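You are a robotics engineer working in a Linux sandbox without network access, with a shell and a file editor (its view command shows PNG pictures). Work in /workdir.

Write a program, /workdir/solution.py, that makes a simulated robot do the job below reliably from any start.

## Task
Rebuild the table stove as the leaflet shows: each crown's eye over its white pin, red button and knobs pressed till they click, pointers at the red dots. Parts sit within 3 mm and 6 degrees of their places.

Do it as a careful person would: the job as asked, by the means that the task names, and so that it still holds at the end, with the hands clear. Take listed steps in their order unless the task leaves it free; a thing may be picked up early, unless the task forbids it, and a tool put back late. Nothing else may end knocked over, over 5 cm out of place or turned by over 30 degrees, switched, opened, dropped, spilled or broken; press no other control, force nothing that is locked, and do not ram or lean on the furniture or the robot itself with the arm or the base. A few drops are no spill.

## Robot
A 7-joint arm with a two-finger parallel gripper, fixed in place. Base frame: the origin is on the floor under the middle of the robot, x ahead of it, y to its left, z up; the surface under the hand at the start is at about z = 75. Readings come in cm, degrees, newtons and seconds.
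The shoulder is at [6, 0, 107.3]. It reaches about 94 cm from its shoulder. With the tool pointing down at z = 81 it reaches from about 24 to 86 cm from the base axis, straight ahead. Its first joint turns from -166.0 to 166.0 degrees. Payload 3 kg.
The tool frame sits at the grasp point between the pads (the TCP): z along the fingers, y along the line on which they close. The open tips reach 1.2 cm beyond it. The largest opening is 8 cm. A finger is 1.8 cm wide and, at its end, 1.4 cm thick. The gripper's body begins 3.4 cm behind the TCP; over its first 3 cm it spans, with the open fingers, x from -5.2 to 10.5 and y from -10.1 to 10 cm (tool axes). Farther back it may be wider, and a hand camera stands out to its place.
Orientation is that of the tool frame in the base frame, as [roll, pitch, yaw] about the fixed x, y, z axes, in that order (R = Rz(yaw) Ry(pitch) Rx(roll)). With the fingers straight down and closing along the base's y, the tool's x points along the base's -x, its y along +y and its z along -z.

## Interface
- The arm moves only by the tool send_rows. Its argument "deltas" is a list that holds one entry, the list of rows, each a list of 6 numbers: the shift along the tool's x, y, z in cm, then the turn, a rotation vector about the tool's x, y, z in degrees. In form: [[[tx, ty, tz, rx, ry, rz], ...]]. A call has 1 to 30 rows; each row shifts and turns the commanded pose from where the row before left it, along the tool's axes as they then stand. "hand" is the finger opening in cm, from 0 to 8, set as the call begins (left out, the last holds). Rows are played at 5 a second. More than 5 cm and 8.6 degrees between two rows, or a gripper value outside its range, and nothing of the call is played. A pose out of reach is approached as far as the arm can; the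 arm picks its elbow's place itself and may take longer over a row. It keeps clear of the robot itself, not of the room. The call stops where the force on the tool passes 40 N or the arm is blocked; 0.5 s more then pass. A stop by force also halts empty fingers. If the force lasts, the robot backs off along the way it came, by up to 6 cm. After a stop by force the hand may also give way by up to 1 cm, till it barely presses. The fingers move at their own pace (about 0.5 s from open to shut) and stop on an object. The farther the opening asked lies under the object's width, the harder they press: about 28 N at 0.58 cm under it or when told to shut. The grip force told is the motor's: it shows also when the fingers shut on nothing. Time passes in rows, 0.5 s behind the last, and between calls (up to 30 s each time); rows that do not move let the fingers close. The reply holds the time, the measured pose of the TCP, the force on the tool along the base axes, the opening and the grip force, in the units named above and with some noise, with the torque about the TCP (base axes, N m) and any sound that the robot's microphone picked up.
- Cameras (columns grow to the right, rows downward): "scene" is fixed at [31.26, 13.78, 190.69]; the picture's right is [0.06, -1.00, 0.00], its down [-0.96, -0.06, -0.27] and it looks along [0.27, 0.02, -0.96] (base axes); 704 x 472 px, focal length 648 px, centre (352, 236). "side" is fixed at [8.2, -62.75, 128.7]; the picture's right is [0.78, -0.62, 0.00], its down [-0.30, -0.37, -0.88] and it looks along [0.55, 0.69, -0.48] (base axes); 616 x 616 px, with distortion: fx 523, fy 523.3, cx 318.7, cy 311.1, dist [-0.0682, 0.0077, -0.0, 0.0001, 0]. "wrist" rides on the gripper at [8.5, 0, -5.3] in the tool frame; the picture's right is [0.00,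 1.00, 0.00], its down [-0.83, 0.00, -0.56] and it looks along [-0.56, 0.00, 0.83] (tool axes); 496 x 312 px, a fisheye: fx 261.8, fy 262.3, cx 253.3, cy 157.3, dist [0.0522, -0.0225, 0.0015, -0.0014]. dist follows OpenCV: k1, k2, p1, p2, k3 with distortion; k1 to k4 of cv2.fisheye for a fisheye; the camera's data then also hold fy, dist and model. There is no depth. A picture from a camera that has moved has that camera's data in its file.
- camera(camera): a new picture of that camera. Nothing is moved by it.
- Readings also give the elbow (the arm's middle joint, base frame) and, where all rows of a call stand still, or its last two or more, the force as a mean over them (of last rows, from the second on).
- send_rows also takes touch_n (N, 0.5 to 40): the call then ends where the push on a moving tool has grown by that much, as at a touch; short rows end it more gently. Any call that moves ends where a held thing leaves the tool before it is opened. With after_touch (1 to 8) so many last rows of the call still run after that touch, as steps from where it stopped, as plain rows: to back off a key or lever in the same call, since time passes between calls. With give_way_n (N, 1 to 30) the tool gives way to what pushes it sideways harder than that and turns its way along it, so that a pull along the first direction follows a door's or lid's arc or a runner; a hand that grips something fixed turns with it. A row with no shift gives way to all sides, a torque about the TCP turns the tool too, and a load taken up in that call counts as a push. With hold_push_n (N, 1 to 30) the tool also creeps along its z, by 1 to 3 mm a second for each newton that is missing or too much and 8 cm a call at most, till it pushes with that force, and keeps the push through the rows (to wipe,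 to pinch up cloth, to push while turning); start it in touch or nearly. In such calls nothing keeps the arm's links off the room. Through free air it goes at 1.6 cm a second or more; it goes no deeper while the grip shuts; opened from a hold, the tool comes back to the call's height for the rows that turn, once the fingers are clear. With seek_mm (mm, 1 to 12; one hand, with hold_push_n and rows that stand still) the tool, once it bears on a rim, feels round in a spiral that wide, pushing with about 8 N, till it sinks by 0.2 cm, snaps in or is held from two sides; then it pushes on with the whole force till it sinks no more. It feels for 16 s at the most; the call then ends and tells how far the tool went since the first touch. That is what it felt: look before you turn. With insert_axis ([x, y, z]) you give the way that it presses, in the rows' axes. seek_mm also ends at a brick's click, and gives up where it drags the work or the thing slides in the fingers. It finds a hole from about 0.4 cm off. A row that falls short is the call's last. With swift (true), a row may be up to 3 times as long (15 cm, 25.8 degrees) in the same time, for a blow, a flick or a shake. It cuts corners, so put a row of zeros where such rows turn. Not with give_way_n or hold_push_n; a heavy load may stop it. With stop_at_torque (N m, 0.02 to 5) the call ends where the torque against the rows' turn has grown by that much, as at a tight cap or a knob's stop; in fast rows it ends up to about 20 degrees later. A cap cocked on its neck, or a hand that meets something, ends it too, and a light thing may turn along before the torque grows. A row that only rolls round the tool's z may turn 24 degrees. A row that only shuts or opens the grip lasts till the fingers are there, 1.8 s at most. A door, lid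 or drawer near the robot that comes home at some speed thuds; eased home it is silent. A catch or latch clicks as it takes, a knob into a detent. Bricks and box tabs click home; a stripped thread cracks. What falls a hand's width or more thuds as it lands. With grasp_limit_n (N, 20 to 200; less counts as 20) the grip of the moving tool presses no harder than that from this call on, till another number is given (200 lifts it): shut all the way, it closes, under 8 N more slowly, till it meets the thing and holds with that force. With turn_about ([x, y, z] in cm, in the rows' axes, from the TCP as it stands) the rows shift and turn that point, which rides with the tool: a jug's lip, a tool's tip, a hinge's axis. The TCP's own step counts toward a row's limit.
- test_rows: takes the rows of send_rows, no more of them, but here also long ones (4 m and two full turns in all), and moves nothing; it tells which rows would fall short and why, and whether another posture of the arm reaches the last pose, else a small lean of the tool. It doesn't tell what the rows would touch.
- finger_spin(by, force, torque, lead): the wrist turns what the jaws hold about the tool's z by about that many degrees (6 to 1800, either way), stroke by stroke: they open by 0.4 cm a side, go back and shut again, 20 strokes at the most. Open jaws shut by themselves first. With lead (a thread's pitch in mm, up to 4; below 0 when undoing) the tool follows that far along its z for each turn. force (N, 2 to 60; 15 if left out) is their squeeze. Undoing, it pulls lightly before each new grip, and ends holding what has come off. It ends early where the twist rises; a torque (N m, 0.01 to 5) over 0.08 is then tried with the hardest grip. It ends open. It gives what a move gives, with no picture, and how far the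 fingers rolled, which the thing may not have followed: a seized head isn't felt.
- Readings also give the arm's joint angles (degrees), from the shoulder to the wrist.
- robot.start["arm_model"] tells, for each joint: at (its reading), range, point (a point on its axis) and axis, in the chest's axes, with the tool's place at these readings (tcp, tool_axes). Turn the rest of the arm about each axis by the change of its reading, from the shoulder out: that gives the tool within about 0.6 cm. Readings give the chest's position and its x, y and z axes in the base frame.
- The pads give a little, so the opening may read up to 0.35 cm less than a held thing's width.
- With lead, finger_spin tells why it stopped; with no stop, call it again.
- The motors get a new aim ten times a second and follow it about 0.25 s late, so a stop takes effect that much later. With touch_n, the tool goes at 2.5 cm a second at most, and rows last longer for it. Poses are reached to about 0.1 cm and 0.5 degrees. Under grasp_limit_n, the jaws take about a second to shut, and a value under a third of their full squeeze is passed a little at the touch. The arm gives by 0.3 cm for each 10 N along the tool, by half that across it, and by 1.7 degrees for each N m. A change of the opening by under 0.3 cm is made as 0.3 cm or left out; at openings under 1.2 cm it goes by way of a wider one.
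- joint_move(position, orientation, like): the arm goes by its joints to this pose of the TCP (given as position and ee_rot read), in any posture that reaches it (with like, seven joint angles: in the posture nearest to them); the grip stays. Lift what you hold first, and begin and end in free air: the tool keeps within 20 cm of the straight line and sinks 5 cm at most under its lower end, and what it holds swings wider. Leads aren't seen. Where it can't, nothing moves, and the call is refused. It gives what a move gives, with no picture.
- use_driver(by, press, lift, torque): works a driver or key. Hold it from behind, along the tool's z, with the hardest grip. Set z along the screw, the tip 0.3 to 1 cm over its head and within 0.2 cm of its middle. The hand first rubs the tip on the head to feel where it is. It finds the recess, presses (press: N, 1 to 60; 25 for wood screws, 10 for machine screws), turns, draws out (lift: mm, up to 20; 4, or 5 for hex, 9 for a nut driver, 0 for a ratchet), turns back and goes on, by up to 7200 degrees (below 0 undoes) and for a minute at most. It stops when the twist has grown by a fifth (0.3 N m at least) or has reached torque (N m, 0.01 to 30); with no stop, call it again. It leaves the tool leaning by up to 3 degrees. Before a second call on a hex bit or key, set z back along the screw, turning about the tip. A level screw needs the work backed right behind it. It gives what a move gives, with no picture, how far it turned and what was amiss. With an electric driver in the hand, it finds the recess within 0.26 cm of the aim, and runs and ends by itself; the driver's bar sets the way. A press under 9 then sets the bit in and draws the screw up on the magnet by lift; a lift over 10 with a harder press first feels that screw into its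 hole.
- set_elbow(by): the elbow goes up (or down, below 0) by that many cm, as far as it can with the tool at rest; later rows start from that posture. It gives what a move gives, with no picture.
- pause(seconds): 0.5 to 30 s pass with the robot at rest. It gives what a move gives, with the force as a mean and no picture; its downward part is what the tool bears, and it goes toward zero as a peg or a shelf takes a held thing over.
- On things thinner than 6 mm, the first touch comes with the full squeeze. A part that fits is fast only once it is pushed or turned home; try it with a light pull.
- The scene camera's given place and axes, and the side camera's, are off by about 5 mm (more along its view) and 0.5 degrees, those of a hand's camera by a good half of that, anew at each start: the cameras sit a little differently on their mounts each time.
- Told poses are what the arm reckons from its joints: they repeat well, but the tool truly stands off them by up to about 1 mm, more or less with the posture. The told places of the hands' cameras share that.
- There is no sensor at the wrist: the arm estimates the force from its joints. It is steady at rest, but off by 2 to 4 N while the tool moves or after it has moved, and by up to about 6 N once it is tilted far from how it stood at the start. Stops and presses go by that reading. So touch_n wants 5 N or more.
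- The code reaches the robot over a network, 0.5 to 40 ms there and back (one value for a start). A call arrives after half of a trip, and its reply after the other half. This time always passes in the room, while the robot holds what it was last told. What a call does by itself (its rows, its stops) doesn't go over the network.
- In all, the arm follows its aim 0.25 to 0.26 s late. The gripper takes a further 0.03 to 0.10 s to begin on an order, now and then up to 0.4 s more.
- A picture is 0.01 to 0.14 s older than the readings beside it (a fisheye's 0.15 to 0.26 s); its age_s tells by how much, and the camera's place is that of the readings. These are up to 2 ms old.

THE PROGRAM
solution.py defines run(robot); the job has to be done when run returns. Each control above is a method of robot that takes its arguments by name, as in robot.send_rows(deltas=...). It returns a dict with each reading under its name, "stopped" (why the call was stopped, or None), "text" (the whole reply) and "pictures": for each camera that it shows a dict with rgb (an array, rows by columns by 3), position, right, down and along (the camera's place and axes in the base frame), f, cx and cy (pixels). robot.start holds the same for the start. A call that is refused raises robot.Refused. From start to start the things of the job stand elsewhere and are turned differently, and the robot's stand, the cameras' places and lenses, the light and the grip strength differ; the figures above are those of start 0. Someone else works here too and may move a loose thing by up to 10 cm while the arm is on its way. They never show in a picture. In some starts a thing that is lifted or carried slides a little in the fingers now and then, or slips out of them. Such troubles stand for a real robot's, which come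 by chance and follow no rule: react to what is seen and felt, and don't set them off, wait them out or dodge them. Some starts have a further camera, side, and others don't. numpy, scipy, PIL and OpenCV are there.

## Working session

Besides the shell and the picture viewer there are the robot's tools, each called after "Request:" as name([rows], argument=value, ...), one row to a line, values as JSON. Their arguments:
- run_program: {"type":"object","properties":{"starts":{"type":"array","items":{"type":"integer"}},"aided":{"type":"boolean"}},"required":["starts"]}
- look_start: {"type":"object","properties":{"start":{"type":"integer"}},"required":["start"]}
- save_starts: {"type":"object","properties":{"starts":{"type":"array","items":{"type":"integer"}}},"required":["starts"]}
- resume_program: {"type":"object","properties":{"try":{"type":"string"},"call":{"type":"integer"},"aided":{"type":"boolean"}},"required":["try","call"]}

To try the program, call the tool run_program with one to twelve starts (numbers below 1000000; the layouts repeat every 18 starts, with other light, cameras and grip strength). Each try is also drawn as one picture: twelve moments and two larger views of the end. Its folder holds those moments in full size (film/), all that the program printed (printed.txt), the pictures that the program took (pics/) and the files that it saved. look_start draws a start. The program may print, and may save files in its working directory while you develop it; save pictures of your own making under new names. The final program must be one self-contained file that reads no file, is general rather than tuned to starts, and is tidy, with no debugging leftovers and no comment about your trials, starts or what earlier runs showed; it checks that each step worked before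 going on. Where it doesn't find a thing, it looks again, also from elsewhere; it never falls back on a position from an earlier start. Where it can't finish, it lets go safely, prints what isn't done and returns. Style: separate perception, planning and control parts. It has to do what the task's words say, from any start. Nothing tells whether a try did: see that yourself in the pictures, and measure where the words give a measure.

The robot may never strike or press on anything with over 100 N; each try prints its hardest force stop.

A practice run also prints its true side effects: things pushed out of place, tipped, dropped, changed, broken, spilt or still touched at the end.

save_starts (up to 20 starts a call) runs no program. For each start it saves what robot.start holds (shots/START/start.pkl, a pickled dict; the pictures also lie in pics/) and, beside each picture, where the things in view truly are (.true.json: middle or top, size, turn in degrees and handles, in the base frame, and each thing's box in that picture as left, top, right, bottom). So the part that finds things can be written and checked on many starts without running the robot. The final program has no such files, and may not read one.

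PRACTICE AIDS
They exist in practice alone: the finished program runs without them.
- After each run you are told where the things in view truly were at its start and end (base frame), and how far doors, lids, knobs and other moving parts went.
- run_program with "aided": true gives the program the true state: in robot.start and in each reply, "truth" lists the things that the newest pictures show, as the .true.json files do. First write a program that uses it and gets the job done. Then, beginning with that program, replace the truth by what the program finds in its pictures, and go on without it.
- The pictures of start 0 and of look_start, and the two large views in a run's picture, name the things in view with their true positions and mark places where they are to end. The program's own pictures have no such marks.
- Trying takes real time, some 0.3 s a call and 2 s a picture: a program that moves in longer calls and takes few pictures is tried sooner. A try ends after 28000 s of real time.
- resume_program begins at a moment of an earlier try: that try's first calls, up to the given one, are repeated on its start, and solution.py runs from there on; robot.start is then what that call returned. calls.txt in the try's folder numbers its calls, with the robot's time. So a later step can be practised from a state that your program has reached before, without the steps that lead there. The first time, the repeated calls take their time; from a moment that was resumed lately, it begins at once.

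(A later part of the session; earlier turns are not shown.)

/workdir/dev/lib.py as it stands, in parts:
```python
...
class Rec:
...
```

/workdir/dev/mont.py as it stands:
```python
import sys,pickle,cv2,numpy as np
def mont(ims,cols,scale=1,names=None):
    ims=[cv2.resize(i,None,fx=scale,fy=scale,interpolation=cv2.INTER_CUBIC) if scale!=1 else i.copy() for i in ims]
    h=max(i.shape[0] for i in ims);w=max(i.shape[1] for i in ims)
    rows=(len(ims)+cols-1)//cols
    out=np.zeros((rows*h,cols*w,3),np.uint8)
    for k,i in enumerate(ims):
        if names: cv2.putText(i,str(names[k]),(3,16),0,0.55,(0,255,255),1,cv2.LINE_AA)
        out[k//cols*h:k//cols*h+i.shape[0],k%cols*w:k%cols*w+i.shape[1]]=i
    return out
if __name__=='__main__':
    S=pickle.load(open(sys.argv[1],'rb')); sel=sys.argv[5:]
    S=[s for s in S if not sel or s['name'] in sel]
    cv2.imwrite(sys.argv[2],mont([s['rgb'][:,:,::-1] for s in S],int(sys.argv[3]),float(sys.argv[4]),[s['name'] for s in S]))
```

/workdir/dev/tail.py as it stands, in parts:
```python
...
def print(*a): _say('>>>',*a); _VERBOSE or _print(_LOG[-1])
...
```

Request:
resume_program(try="029_start15", call=269, aided=true)

```text
start 15: the program ran to its end; ended at 768 s after 219 calls; force stops 0; side effects: linen napkin was pushed out of place; picture: runs/047_start15/film.png
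truly, at the start (base frame, cm): cream table stove middle [62.7, 21.0, 80.0], turned -90.0 degrees; steel drip ring middle [56.5, 56.0, 76.9], turned -90.0 degrees; large brass crown middle [77.4, 44.4, 77.2], turned -115.0 degrees; large black burner lid middle [68.2, 44.6, 76.9], turned -90.0 degrees; round pan support middle [73.5, 56.2, 78.5], turned -100.0 degrees; steel drip ring middle [48.5, -18.9, 76.6], turned -17.0 degrees; small brass crown middle [77.4, -2.4, 77.2], turned -65.0 degrees; small black burner lid middle [68.2, -2.6, 76.9], turned -90.0 degrees; round pan support middle [77.8, -22.6, 78.0], turned -68.0 degrees; black stove knob middle [60.5, 44.6, 77.4], turned -60.0 degrees; black stove knob middle [61.5, -9.2, 77.4], turned 6.0 degrees; red spark button middle [53.5, -4.9, 77.1], turned -132.0 degrees; grey stove board middle [65.7, 21.0, 75.6], turned -90.0 degrees
truly, at the end (base frame, cm): cream table stove middle [62.7, 21.0, 80.0], turned -90.0 degrees; steel drip ring middle [65.1, 29.8, 82.4], turned -161.0 degrees; large brass crown middle [65.6, 29.8, 83.2], turned -90.0 degrees; large black burner lid middle [65.1, 29.8, 84.3], turned -85.0 degrees; round pan support middle [65.1, 29.8, 84.0], turned 0.0 degrees; steel drip ring middle [65.3, 12.3, 82.4], turned 21.0 degrees; small brass crown middle [65.6, 12.2, 83.2], turned -90.0 degrees; small black burner lid middle [64.9, 12.1, 84.3], turned -141.0 degrees; round pan support middle [26.9, -26.1, 76.3], turned -90.0 degrees; black stove knob middle [60.5, 44.6, 77.4], turned -60.0 degrees; black stove knob middle [62.9, -0.6, 77.4], turned 47.0 degrees; red spark button middle [58.8, 1.0, 77.1], turned 173.0 degrees; yellow napkin middle [41.8, -28.9, 76.0], its own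 corners [[40.4, -25.3, 75.1], [54.1, -26.7, 75.3], [52.7, -24.1, 77.1], [39.9, -34.4, 75.1]], 29% lying open
state 029_start15@269
#1 start [('round ', [77.8, -22.6, 78.0], -68.0, 7), ('grey s', [65.7, 21.0, 75.6], -90.0, 0)]
#69 step 0 [('round ', [40.3, -25.0, 77.4], -87.0, 0), ('yellow', [54.0, -20.5, 76.8], None, None)]
#104 step 1 [('round ', [27.4, -26.2, 76.4], -88.0, 12), ('yellow', [39.0, -20.2, 76.2], None, None)]
#105 t554 >>> there is no free way
#107 step 2 [('round ', [27.4, -26.2, 76.4], -88.0, 12), ('yellow', [39.0, -20.2, 76.2], None, None)]
#107 t555 >>> there is no free way
#109 step 3 [('round ', [27.4, -26.2, 76.4], -88.0, 12), ('yellow', [39.0, -20.2, 76.2], None, None)]
#109 t556 >>> there is no free way
#111 step 4 [('round ', [27.4, -26.2, 76.4], -88.0, 12), ('yellow', [39.0, -20.2, 76.2], None, None)]
#111 t558 >>> there is no free way
#113 step 5 [('round ', [27.4, -26.2, 76.4], -88.0, 12), ('yellow', [39.0, -20.2, 76.2], None, None)]
#139 step 6 [('round ', [46.5, -31.2, 77.4], -82.0, 0), ('yellow', [57.6, -30.3, 76.8], None, None)]
#183 step 7 [('round ', [32.2, -27.4, 77.4], -91.0, 0), ('yellow', [45.8, -30.0, 76.3], None, None)]
#216 step 8 [('round ', [26.9, -26.1, 76.3], -90.0, 12), ('yellow', [41.8, -28.9, 76.0], None, None)]
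#219 end [('round ', [26.9, -26.1, 76.3], -90.0, 12), ('yellow', [41.8, -28.9, 76.0], None, None)]
```

```bash
cd /workdir && grep -v "  fit in\|  identify\|  refit\|turn in\|is_home" runs/047_start15/log.txt | cut -c1-220
```

```text
#7 t396 examine right pan support at [ 78.2 -22.6  77.2] -> True (77.81 -22.39 75.78 yaw 22.5 lean 7.0)
#13 t404 look_at_cloth [ 92.2 -19.9  76.7] area 244 home None
#20 t415 find_table_edge 0.84 (23.63 -26.13 74.90 yaw -89.8 lean 0.0) [0.00 0.99 -0.09 | -0.0 0.0 -0.0]
#20 t415 swing_to_trail -11
#30 t427 examine right knob at [61.6 -9.3 76.6] -> True (61.58 -9.20 76.22 yaw 6.4 lean 0.1)
#30 t427 plan_grasp right knob cost 0.0 [-0.00 -0.13 2.74 | 4.7 -4.7 89.9] head 96 lean 6 reach 48.9 bend 30 roll -117
#41 t442 plan_set_down (60.32 -2.74 76.20 yaw 15.0 lean 0.0) head 105 lean 6 reach 47.0 bend 28 roll -119
#45 t449    ! stopped in row 16: the force on the tool changed by as much  None [60.31, -2.86, 78.99] [2.6, -0.4, -0.6] 1.24 
#47 t452 plan_grasp right pan support NONE
#47 t452 plan_grasp right pan support cost 0.2 [4.58 4.58 4.07 | 4.7 -11.4 44.8] head 158 lean 17 reach 66.6 bend 70 roll -180
#60 t468 find_in_hand score 0.77 change [-0.12 -0.04 -0.13 | -0.2 20.8 -3.7] width 0.67
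#66 t491    ! stopped in row 16: the force on the tool changed by as much  None [35.42, -20.57, 79.34] [2.0, -3.2, -1.3] 0.67 
#68 t494 advance ==== right pan support False
#77 t503 examine right pan support at [ 40.1 -25.2  77.2] -> True (40.38 -24.99 75.10 yaw 93.3 lean 0.2)
#83 t515 look_at_cloth [ 54.9 -20.   76.7] area 240 home [ 92.2 -19.9  76.7]
#83 t515 swing_to_trail -19
#83 t515 plan_grasp right pan support cost 2.4 [4.51 4.51 4.17 | 42.1 17.4 -129.5] head -42 lean 36 reach 41.5 bend 58 roll 3
#95 t532 find_in_hand score 0.84 change [0.20 0.00 -0.21 | -0.1 -19.4 0.5] width 0.67
#101 t549    ! stopped in row 14: the force on the tool changed by as much  None [22.07, -21.67, 78.14] [-0.1, -0.5, -0.3] 0.64 
#103 t552 advance ==== right pan support False
#105 t554 >>> there is no free way
#107 t555 >>> there is no free way
#109 t556 >>> there is no free way
#111 t558 >>> there is no free way
#119 t569 examine right pan support at [ 27.  -26.2  76.6] -> True (27.92 -26.23 74.16 yaw 1.8 lean 12.0)
#125 t579 look_at_cloth [ 39.5 -19.7  76.7] area 218 home [ 92.2 -19.9  76.7]
#125 t579 swing_to_trail -29
#125 t579 plan_pinch (41.66 -18.31 77.00 yaw -54.5 lean 168.0) head 0 lean 12 reach 36.7 bend 26 roll -27
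#129 t590    ! stopped in row 19: the force on the tool changed by as much  None [41.72, -18.45, 77.06] [0.9, -0.6, 1.6] 6.97 
#131 t598 pinch_up [41.62, -18.44, 76.85] [-0.2, -3.0, 7.8] width 0.69
#131 t598 plan_pull 7 (39.62 -18.45 77.88 yaw 151.3 lean 168.0) head 151 lean 12 reach 34.8 bend 26 roll -180 -> (57.65 -26.12 77.88 yaw 0.0 lean 180.0) head 153 lean 0 reach 49.8 bend 27 roll -180
#138 t631 advance ==== right pan support False
#146 t642 draw_in -53 [-52.0, -26.9, -7.0, 138.4, -3.3, 68.4, -178.9]
#149 t646 examine right pan support at [ 27.5 -26.2  76.1] -> False (27.92 -26.23 74.16 yaw 1.8 lean 12.0)
#151 t655 take_stock right pan support (46.63 -31.39 74.98 yaw 7.7 lean 1.3); left knob (60.46 44.61 76.20 yaw -56.8 lean 0.3); right knob (62.92 -0.60 76.20 yaw 45.8 lean 0.0); red button (59.47 0.98 76.20 yaw 0.0 lean 
#151 t655 candidates right pan support [[46.7, -31.4, 77.0]]
#157 t671 examine right pan support at [ 46.7 -31.4  77. ] -> True (46.52 -31.24 75.11 yaw 7.9 lean 0.3)
#163 t682 look_at_cloth [ 58.4 -29.5  76.7] area 148 home [ 92.2 -19.9  76.7]
#163 t682 swing_to_trail -8
#163 t682 plan_grasp right pan support NONE
#163 t682 plan_grasp right pan support cost 0.4 [4.70 4.70 4.12 | -7.1 17.1 44.6] head 53 lean 18 reach 45.5 bend 33 roll -51
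#175 t700 find_in_hand score 0.69 change [-0.05 0.03 0.00 | 0.1 0.6 -0.0] width 0.69
#180 t710    ! stopped in row 16: the force on the tool changed by as much  None [37.03, -22.72, 79.19] [1.3, -2.8, -0.6] 0.69 
#182 t714 advance ==== right pan support False
#191 t725 examine right pan support at [ 32.3 -27.5  77.2] -> True (32.28 -27.42 75.08 yaw -0.5 lean 0.1)
#197 t733 look_at_cloth [ 46.5 -30.1  76.7] area 183 home [ 92.2 -19.9  76.7]
#197 t733 swing_to_trail 11
#197 t733 plan_grasp right pan support cost 0.6 [4.72 4.72 4.15 | -9.4 22.7 44.3] head -135 lean 24 reach 35.2 bend 32 roll 31
#208 t751 find_in_hand score 0.70 change [0.01 0.00 -0.06 | -0.1 0.4 0.4] width 0.69
#213 t761    ! stopped in row 16: the force on the tool changed by as much  None [21.89, -30.88, 77.19] [-0.8, 0.9, 2.0] 0.69 
#215 t764 advance ==== right pan support False
#219 t768 cpu 41
```

```bash
cd /workdir && cat dev/lib.py | head -80; python - <<'P'
exec(open('dev/lib.py').read())
r=Rec('047_start15')
for i in range(128,142):
    n,k,o=r.log[i]
    if 'position' in o and n!='camera': print(i,n,{a:b for a,b in (k or {}).items() if a!='deltas'},len(k['deltas'][0]) if k and 'deltas' in k else '',o['clock'],o['position'],o['force'],o['grip_width'],o['stopped'])
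P
```

```text
import glob,pickle,sys,os,time
sys.path.insert(0,'/workdir/dev')
from mont import mont
for f in sorted(glob.glob('/workdir/src/*.py')): exec(compile(open(f).read(),f,'exec'))
def load(run): return {s['name']:s for s in pickle.load(open(glob.glob(f'/workdir/runs/{run}*/shots.pkl')[0],'rb'))}
def draw(view,items,centre=None,size=None,sc=3,gamma=0.65):
    im=(255*(view.rgb[:,:,::-1]/255.)**gamma).astype(np.uint8)
    o=np.zeros(2)
    if centre is not None:
        c=view.project(np.array(centre,float)); o=np.round(c-size/2)
        im=cv2.warpAffine(im,np.float32([[1,0,-o[0]],[0,1,-o[1]]]),(size,size))
    im=cv2.resize(im,None,fx=sc,fy=sc,interpolation=cv2.INTER_CUBIC)
    for m,T in items:
        ol=Outline(m,T,view,3.0)
        if not len(ol.points): continue
        ol.search(T,2.0); ms=ol.misses(T)
        for p,me,d in zip(ol.pixels(T),ol.merit,ms):
            col=(0,255,0) if me>0.4 and abs(d)<0.7 else (0,0,255)
            q=((p-o+0.5)*sc-0.5)*8
            cv2.circle(im,(int(q[0]),int(q[1])),6,col,-1,cv2.LINE_AA,3)
    return im
def rect(view,T,half,res):
    hx,hy=(half,half) if np.isscalar(half) else half
    X,Y=np.meshgrid(np.arange(-hx,hx,res),np.arange(hy,-hy,-res))
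    return np.clip(sample(view.rgb,view.project(carry(T,np.stack([X,Y,0*X],-1))))[:,:,::-1],0,255).astype(np.uint8)
import json
def st(i): return pickle.load(open(f'/workdir/shots/{i}/start.pkl','rb'))
def truth(i):
    d={}
    for f in glob.glob(f'/workdir/shots/{i}/pics/*.true.json'):
        for t in json.load(open(f))['things']: d[(t['name'],tuple(t['centre']))]=t
    return list(d.values())
def tool_of(p): return pose(p['tcp'],Rotation.from_euler('xyz',p['ee_rot'],degrees=True).as_matrix())
def P(T): return f"({T[0,3]:.2f} {T[1,3]:.2f} {T[2,3]:.2f} yaw {yaw_of(T):.1f} lean {lean_of(T):.1f})"
def U(T): u=untwist(T); return f"[{u[0]:.2f} {u[1]:.2f} {u[2]:.2f} | {np.degrees(u[3]):.1f} {np.degrees(u[4]):.1f} {np.degrees(u[5]):.1f}]"
def place_of(i):
    d=pickle.load(open('/workdir/dev/places.pkl','rb'))[i]; w=Workplace(); w.stove,w.board,w.leaflet=d['stove'],d['board'],d['leaflet']
    for p,T in zip(w.parts,d['parts']): p.pose=T
    return w
def desc(sh,T):
    p=Posture(sh,T); l,h=lean_and_heading(T); return f"head {h:.0f} lean {np.degrees(np.linalg.norm(l)):.0f} reach {p.reach:.1f} bend {p.bend:.0f} swiv {p.swivel:.0f} roll {p.roll:.0f}"
import re
class Rec:
    def __init__(s,run):
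        s.dir=glob.glob(f'/workdir/runs/{run}*')[0]; s.log=pickle.load(open(s.dir+'/rec.pkl','rb')); s.txt=open(s.dir+'/log.txt').read()
        m=re.findall(r'corr \[(.*?)\]',s.txt); u=np.array(m[-1].replace('|','').split(),float) if m else np.zeros(6); s.corr=twist(np.r_[u[:3],np.radians(u[3:])])
    def state(s,i):
        while 'position' not in s.log[i][2]: i-=1
        return s.log[i][2]
    def tool(s,i): r=s.state(i); return pose(r['position'],Rotation.from_euler('xyz',r['ee_rot'],degrees=True).as_matrix())
    def pics(s,a,b): return [i for i in range(a,min(b+1,len(s.log))) if s.log[i][0]=='camera']
    def view(s,i):
        (n,p),=s.log[i][2]['pictures'].items(); p=dict(p); p['rgb']=cv2.imdecode(p['rgb'],1)
        return View(p,s.corr).behind([(finger_shadow(s.state(i)['grip_width']),s.tool(i))]) if n=='wrist' else View(p)
def grid(ims,n,path='/workdir/v/a.png'):
    ims=list(ims)
    while len(ims)%n: ims.append(0*ims[0])
    cv2.imwrite(path,np.vstack([np.hstack(ims[i:i+n]) for i in range(0,len(ims),n)]))
class Replay:
    class Refused(Exception): pass
    class End(Exception): pass
    def __init__(s,run,upto=10**9):
        s.rec=Rec(run); s.i=0; s.upto=upto; s.start=s._dec(s.rec.log[0][2])
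    def _dec(s,o):
        o=dict(o)
        if 'pictures' in o: o['pictures']={n:{**p,'rgb':cv2.imdecode(p['rgb'],1)} for n,p in o['pictures'].items()}
        return o
    def __getattr__(s,n):
        def call(**k):
            s.i+=1
            if s.i>s.upto or s.rec.log[s.i][0]!=n: raise Replay.End(f'{s.i} {n}')
            return s._dec(s.rec.log[s.i][2])
        return call
128 send_rows {} 7 585.4 [41.57, -18.32, 81.94] [0.4, -0.4, -1.1] 6.97 None
129 send_rows {'touch_n': 7.0} 25 589.6 [41.72, -18.45, 77.06] [0.9, -0.6, 1.6] 6.97 stopped in row 19: the force on the tool changed by as much as was asked; the commanded pose now lies on the row's line, as far along as the tool got
130 send_rows {'hold_push_n': 8.0} 6 591.4 [41.72, -18.46, 76.96] [1.5, 0.0, 8.9] 6.92 None
131 send_rows {'hold_push_n': 8.0, 'hand': 0.0} 6 597.9 [41.62, -18.44, 76.85] [-0.2, -3.0, 7.8] 0.69 None
132 send_rows {'touch_n': 35.0} 30 604.4 [40.11, -20.26, 77.58] [-7.3, 2.0, 5.5] 0.35 None
133 send_rows {'touch_n': 35.0} 30 611.0 [42.6, -25.89, 77.57] [-1.1, -1.5, 1.4] 0.3 None
134 send_rows {'touch_n': 35.0} 30 617.5 [48.41, -26.03, 77.61] [-1.0, -0.9, 0.9] 0.3 None
135 send_rows {'touch_n': 35.0} 30 624.0 [54.37, -25.95, 77.67] [-1.2, -1.4, 0.6] 0.3 None
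136 send_rows {'touch_n': 35.0} 16 627.8 [57.64, -25.95, 77.61] [-0.7, -0.4, -2.1] 0.3 None
137 send_rows {'hand': 5.0} 4 629.5 [57.69, -25.97, 77.63] [1.1, -0.3, -1.9] 4.99 None
138 send_rows {} 4 630.8 [57.59, -25.99, 85.62] [-0.4, -0.4, 0.0] 5.01 None
140 send_rows {'hand': 8.0} 4 632.3 [57.69, -25.96, 85.61] [-0.2, 0.3, 0.0] 8.0 None
141 send_rows {} 1 633.0 [57.62, -25.97, 89.18] [0.2, 0.7, -0.2] 8.0 None
```

View /workdir/runs/047_start15/film.png

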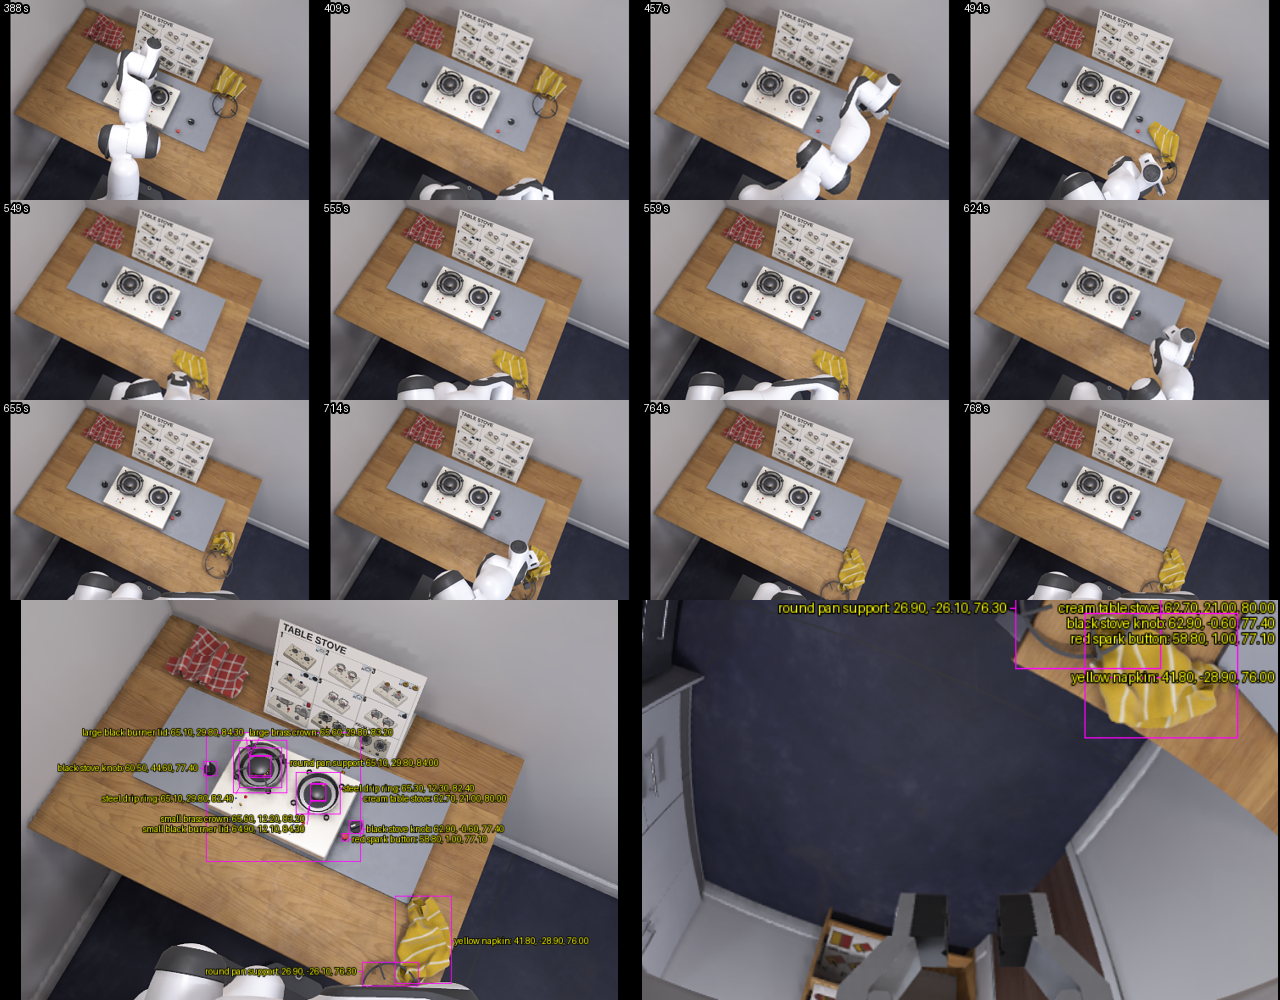

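```bash
cd /workdir && cat dev/q2.py; sed -n 1,147p src/b_models.py; python dev/q2.py 047_start15 114 126
```

```text
exec(open('/workdir/dev/lib.py').read())
r=Rec(sys.argv[1]); ids=r.pics(int(sys.argv[2]),int(sys.argv[3])); print(ids)
ims=[]
for i in ids:
    v=r.view(i); im=(255*(v.rgb[:,:,::-1]/255.)**0.75).astype(np.uint8); im=cv2.resize(im,(744,468),interpolation=cv2.INTER_CUBIC); cv2.putText(im,str(i),(10,30),0,1,(0,255,0),2); ims.append(im)
grid(ims,2)
# ============================================================================
# Models: the stove, its parts, the things around it and the hand
# ============================================================================
# The stove's frame lies in the middle of its top, y towards the burners.  A
# part's frame lies in the middle of its foot, y towards its eye or pointer.

TABLE_LEVEL = 75.0
STOVE_HALF, STOVE_HEIGHT = np.array([18.0, 12.0]), 5.55
BOARD_HALF, BOARD_HEIGHT = np.array([43.0, 16.5]), 1.2
LARGE_BURNER, SMALL_BURNER = shift(-8.8, 3.3), shift(8.8, 3.3)
KNOB_SPINDLES, BUTTON_SPINDLE = (shift(-8.8, -8.4), shift(8.8, -8.4)), shift(0, -8.4)
QUARTERS = [turn("z", angle) for angle in (45, 135, 225, 315)]


def burner(frame, cup, bore, pin):
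    cup_profile = [(bore, 0.4), (cup, 0.4), (cup, 1.4), (bore, 1.4)]
    return [disc(3.9, 0, 0.4, frame=frame, tone=-1),
            Lathe(cup_profile, frame, trust=0.6, creases=(2, 3)),
            disc(0.22, 0.4, 2.0, frame=frame @ shift(y=pin), trust=0.6),
            *(tube(0.475, 0.8, 0, 0.7, frame=frame @ q @ shift(7), tone=-1) for q in QUARTERS)]


def spindle(frame, height):
    return Lathe([(0, 0), (0.3, 0), (0.3, height - 0.1), (0.2, height), (0, height)], frame, tone=-1)


def dial(frame):
    dots = ((90, 2.75, 0.46), (150, 2.55, 0.27), (185, 2.55, 0.2), (220, 2.55, 0.155))
    return [spindle(frame, 1.4),
            *(disc(r, 0, 0.02, frame=frame @ turn("z", a) @ shift(d), tone=-1) for a, d, r in dots)]


def slab(half, low, high, **look):
    return Box((*-half, low), (*half, high), **look)


FITTINGS = Model([*burner(LARGE_BURNER, 2.2, 1.6, 3.3), *burner(SMALL_BURNER, 1.8, 1.21, 2.6),
                  *dial(KNOB_SPINDLES[0]), *dial(KNOB_SPINDLES[1]), spindle(BUTTON_SPINDLE, 1.0)])
STOVE_BODY = Model([slab(STOVE_HALF, -STOVE_HEIGHT, 0), Box((10.3, 12, -4), (11.7, 13.8, -1.6), trust=0)])
STOVE_SKETCH = Model([*FITTINGS.solids, slab(STOVE_HALF, -0.4, -0.1)])
BOARD = Model([slab(BOARD_HALF, -BOARD_HEIGHT, 0)])
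TABLE = Model([Box((-200, -200, 0), (200, 200, TABLE_LEVEL))])
TABLE_MIDDLE = Model([Box((-58, -37, -20), (58, 37, -BOARD_HEIGHT))])  # in the board's frame
TABLE_EDGE = Model([Box((-12, 0, -0.02), (12, 0.02, 0))])
LEAFLET = Model([Box((-21, 0, -0.2), (21, 31, 0), turn("x", 62))])


def ring_solids():
    profile = [(4.07, 0), (5.15, 0), (5.965, 1.55), (5.71, 1.55), (4.93, 0.25), (4.07, 0.25)]
    return [Lathe(profile, creases=(2, 3, 4, 5))]


def crown_solids(radius, spigot, hole, eye):
    profile = [(0, 0), (spigot, 0), (spigot, 0.9), (radius, 0.9), (radius, 1.3), (radius - 0.025, 2.1),
               (hole, 2.1), (hole, 1.3), (0, 1.3)]
    return [Lathe(profile, creases=(6,)), tube(0.34, 0.66, 0.88, 1.3, frame=shift(y=eye), trust=2.0)]


def lid_solids(radius, spigot):
    profile = [(0, 0), (spigot, 0), (spigot, 0.7), (radius, 0.7), (radius, 1.39), (radius - 0.5, 1.48), (0, 1.5)]
    return [Lathe(profile)]


def support_solids():
    posts = [disc(0.345, 0, 4.62, frame=q @ shift(7.02), tone=-1) for q in QUARTERS]
    arms = [Box((3.65, -0.23, 3.95), (7, 0.23, 4.56), q, tone=-1) for q in QUARTERS]
    return [tube(6.75, 7.25, 1.7, 2.34, tone=-1), *posts, *arms]


def knob_solids():
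    return [disc(1.8, 0, 0.8, tone=-1),
            Box((-0.6, -1.7, 0.8), (0.6, 1.7, 1.5), tone=-1, trust=0.3),
            Box((-0.55, -1.68, 1.5), (0.55, 1.68, 2.5), tone=-1),
            Box((-0.18, 0.3, 2.53), (0.18, 1.55, 2.55), tone=1, trust=3.0)]


def button_solids():
    profile = [(0.38, 0), (0.895, 0), (0.895, 1.62), (0.7, 1.8), (0, 1.8), (0, 1.0), (0.3, 1.0), (0.3, 0.1)]
    return [Lathe(profile, creases=(0,))]


def is_neutral(r, g, b):
    return np.abs(r - b) < 0.2 * (r + b) + 6


def is_brass(r, g, b):
    return (g - b > 0.36 * (g + b)) & (r - g < 0.27 * (r + g)) & (r > g)


def is_red(r, g, b):
    return r - g > 0.29 * (r + g)


class Kind:
    """A kind of part: a round core, marks that show its turn, and after how many degrees these repeat."""

    def __init__(self, name, solids, hue, period=0):
        self.name, self.hue, self.period = name, hue, period
        self.model, self.core = Model(solids), Model(solids[:1])
        self.marks = Model(solids[1:]) if period else None
        self.cloud = self.model.skin(0.35)
        self.middle = self.core.centres[0]
        self.radius = np.hypot(*self.core.skin(1).T[:2]).max()
        self.wide = self.radius > 5


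RING = Kind("drip ring", ring_solids(), is_neutral)
LARGE_CROWN = Kind("large crown", crown_solids(2.8, 1.47, 1.25, 3.3), is_brass, 360)
SMALL_CROWN = Kind("small crown", crown_solids(2.1, 1.07, 0.86, 2.6), is_brass, 360)
LARGE_LID = Kind("large lid", lid_solids(2.79, 1.15), is_neutral)
SMALL_LID = Kind("small lid", lid_solids(2.09, 0.77), is_neutral)
SUPPORT = Kind("pan support", support_solids(), is_neutral, 90)
KNOB = Kind("knob", knob_solids(), is_neutral, 360)
BUTTON = Kind("red button", button_solids(), is_red)

LEAFLET_STEPS = [
    ("left drip ring", RING, LARGE_BURNER), ("right drip ring", RING, SMALL_BURNER),
    ("large crown", LARGE_CROWN, LARGE_BURNER @ shift(z=0.45)),
    ("small crown", SMALL_CROWN, SMALL_BURNER @ shift(z=0.45)),
    ("large lid", LARGE_LID, LARGE_BURNER @ shift(z=1.78)),
    ("small lid", SMALL_LID, SMALL_BURNER @ shift(z=1.78)),
    ("left pan support", SUPPORT, LARGE_BURNER), ("right pan support", SUPPORT, SMALL_BURNER),
    ("left knob", KNOB, KNOB_SPINDLES[0]), ("right knob", KNOB, KNOB_SPINDLES[1]),
    ("red button", BUTTON, BUTTON_SPINDLE)]


@functools.cache
def fingers(opening):
    sides = [(s * opening / 2, s) for s in (-1, 1)]
    return Model([*(Box((-0.9, y, -0.6), (0.9, y + 1.4 * s, 1.2)) for y, s in sides),
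                  *(Box((-1.05, y + 0.8 * s, -3.4), (1.05, y + 2.65 * s, -0.6)) for y, s in sides)])


def finger_shadow(opening):
    """The fingers with a margin, for masking them out of pictures."""
    sides = [(s * opening / 2, s) for s in (-1, 1)]
    return Model([*(Box((-1.0, y - 0.1 * s, -1.2), (1.0, y + 1.55 * s, 1.3)) for y, s in sides),
                  *(Box((-1.2, y + 0.3 * s, -4.0), (1.2, y + 2.9 * s, -0.8)) for y, s in sides)])


PALM = Model([Box((-2.05, -10.2, -6.5), (2.05, 10.2, -3.4)),
              Box((-2.5, -10.3, -13.5), (2.5, 10.3, -6.5)),
              Box((-5.2, -1.5, -8.3), (-2.5, 1.5, -4.6)),
              Box((-1.4, -1.4, -2.7), (1.4, 1.4, 0.2), shift(8.6, 0, -5.45) @ turn("y", -34.3)),
              Box((2.5, -0.6, -9.8), (9, 0.6, -6.5)),
              Box((-3.7, -9.5, -14.5), (3.7, 0, -10.3)),
              disc(4.7, -30, -10.3)])
[116, 119, 122, 125]
```

View /workdir/v/a.png

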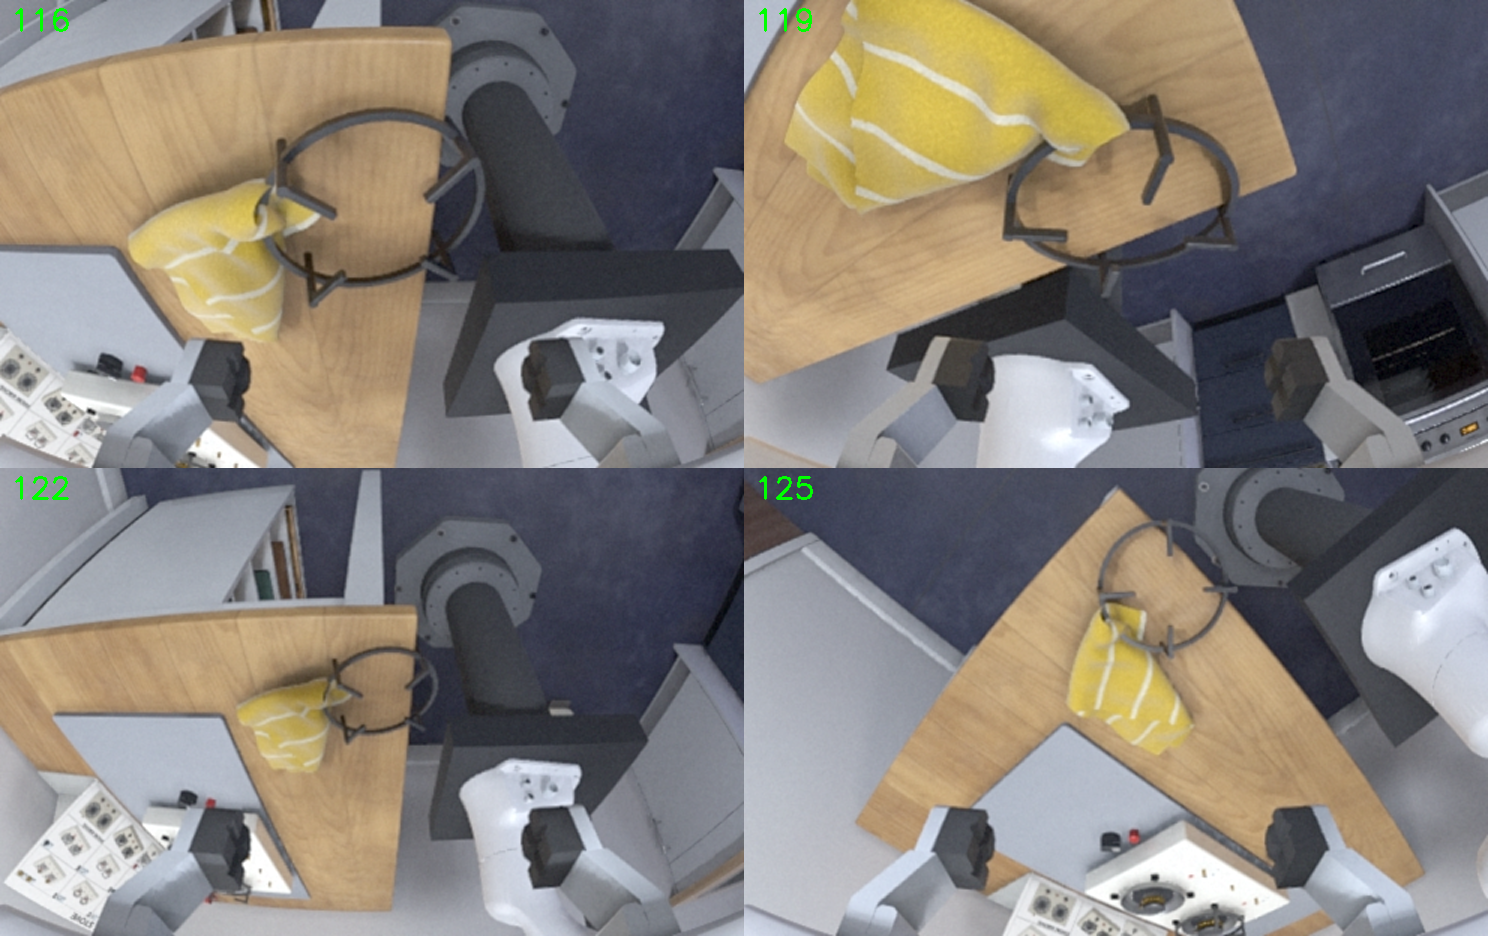

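```bash
cd /workdir && ls runs | tail -22; grep -v "  fit in\|  identify\|  refit\|turn in\|is_home" runs/046_start2/log.txt | cut -c1-200 | head -40; grep "pull" runs/046_start2/printed.txt
```

```text
029_start1
029_start15
029_start2
029_start7
030_start15
031_start15
032_start15
033_start15
034_start15
035_start15
036_start7
037_start7
038_start7
039_start7
040_start7
041_start15
042_start2
043_start15
044_start2
045_start15
046_start2
047_start15
#7 t601 examine right pan support at [ 84.  -24.7  77. ] -> True (83.72 -24.14 75.72 yaw 14.4 lean 7.1)
#13 t608 look_at_cloth [ 96.8 -24.9  76.7] area 238 home None
#19 t616 find_table_edge 0.83 (28.55 -30.79 74.89 yaw -89.9 lean 0.0) [-0.00 1.01 -0.07 | -0.0 -0.0 0.1]
#19 t616 swing_to_trail 3
#19 t616 plan_grasp right pan support NONE
#19 t616 plan_grasp right pan support cost 0.0 [4.61 4.61 4.02 | 2.4 -5.7 45.0] head 150 lean 12 reach 70.4 bend 73 roll -171
#31 t634 find_in_hand score 0.82 change [-0.13 -0.06 -0.23 | 0.2 17.7 -3.7] width 0.68
#36 t646    ! stopped in row 16: the force on the tool changed by as much  None [40.5, -24.48, 79.32] [-2.2, -0.2, 2.4] 0.68 
#38 t649 advance ==== right pan support False
#47 t658 examine right pan support at [ 45.2 -29.2  77.1] -> True (45.18 -29.21 75.14 yaw 0.1 lean 0.3)
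#53 t666 look_at_cloth [ 57.9 -31.   76.7] area 295 home [ 96.8 -24.9  76.7]
#53 t666 swing_to_trail 9
#53 t666 plan_grasp right pan support cost 2.0 [4.53 4.53 4.16 | 35.2 14.6 -131.2] head -45 lean 30 reach 45.4 bend 56 roll 4
#65 t682 find_in_hand score 0.87 change [0.24 0.01 -0.18 | -1.0 -19.5 2.7] width 0.65
#70 t692    ! stopped in row 16: the force on the tool changed by as much  None [26.99, -26.13, 77.46] [-1.4, 0.6, 1.9] 0.68 
#72 t695 advance ==== right pan support False
#81 t706 examine right pan support at [ 32.  -30.7  76. ] -> True (32.47 -30.63 74.11 yaw 90.7 lean 12.7)
#87 t718 look_at_cloth [ 44.8 -31.9  76.7] area 284 home [ 96.8 -24.9  76.7]
#87 t718 swing_to_trail 6
#87 t718 plan_pinch (46.60 -32.41 77.00 yaw -77.3 lean 177.0) head 0 lean 3 reach 45.2 bend 24 roll -39
#92 t730    ! stopped in row 20: the force on the tool changed by as much  None [46.63, -32.41, 76.54] [-2.0, 0.1, 2.1] 6.0 
#93 t736 plan_pull 7 (44.62 -32.41 77.87 yaw 140.0 lean 177.0) head 140 lean 3 reach 43.5 bend 24 roll -180 -> (62.62 -30.60 77.87 yaw 0.0 lean 180.0) head 152 lean 0 reach 56.2 bend 34 roll -180
#118 t770 advance ==== right pan support False
#127 t780 examine right pan support at [ 32.  -30.6  76.1] -> True (32.68 -31.40 74.12 yaw 90.3 lean 11.7)
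#130 t784 look_at_cloth [ 56.6 -32.3  76.7] area 230 home [ 96.8 -24.9  76.7]
#130 t784 plan_cloth_release (89.07 -26.36 79.50 yaw 162.4 lean 150.0) head 162 lean 30 reach 70.6 bend 26 roll -180
#135 t799    ! stopped in row 24: the force on the tool changed by as much  None [56.66, -32.38, 76.69] [-2.2, -0.7, 2.3] 5.95 
#147 t824 look_at_cloth [ 90.6 -29.   76.7] area 207 home [ 96.8 -24.9  76.7]
#147 t824 plan_cloth_release fmt TypeError("'NoneType' object is not subscriptable")
#153 t838 examine right pan support at [ 32.3 -31.4  76.1] -> True (32.69 -31.41 74.12 yaw 0.4 lean 11.8)
#153 t838 rake_stroke (77.17 -37.62 75.89 yaw 32.8 lean 7.0) -> (89.53 -29.65 75.89 yaw 32.8 lean 7.0)
#153 t838 plan_grasp right pan support cost 0.6 [4.72 4.72 4.15 | -9.4 22.7 44.3] head -43 lean 18 reach 45.1 bend 42 roll -16
#165 t856 find_in_hand score 0.75 change [0.03 0.05 -0.06 | 0.2 -0.1 -0.3] width 0.68
#171 t878 plan_set_down (47.21 -28.50 75.00 yaw -60.0 lean 0.0) head -15 lean 24 reach 56.7 bend 61 roll -11
#177 t893    ! stopped in row 16: the force on the tool changed by as much  None [53.71, -30.22, 79.37] [-3.7, 0.7, 2.4] 0.68 
#184 t902 look_at_cloth [ 94.6 -24.6  76.7] area 194 home [ 96.8 -24.9  76.7]
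#184 t902 advance ==== right pan support False
#187 t905 cpu 20
   pull True 0.38 46.2:2 45.7:1 45.2:4 44.6:7 45.0:12 45.5:17 47.0:14 47.3:20 48.0:34 50.7:11 50.6:10 51.2:20 53.3:6 53.6:5 54.4:10 55.5:13 57.0:2 57.6:3 58.6:4 59.6:3 60.6:3 61.7:3 62.6:4
```

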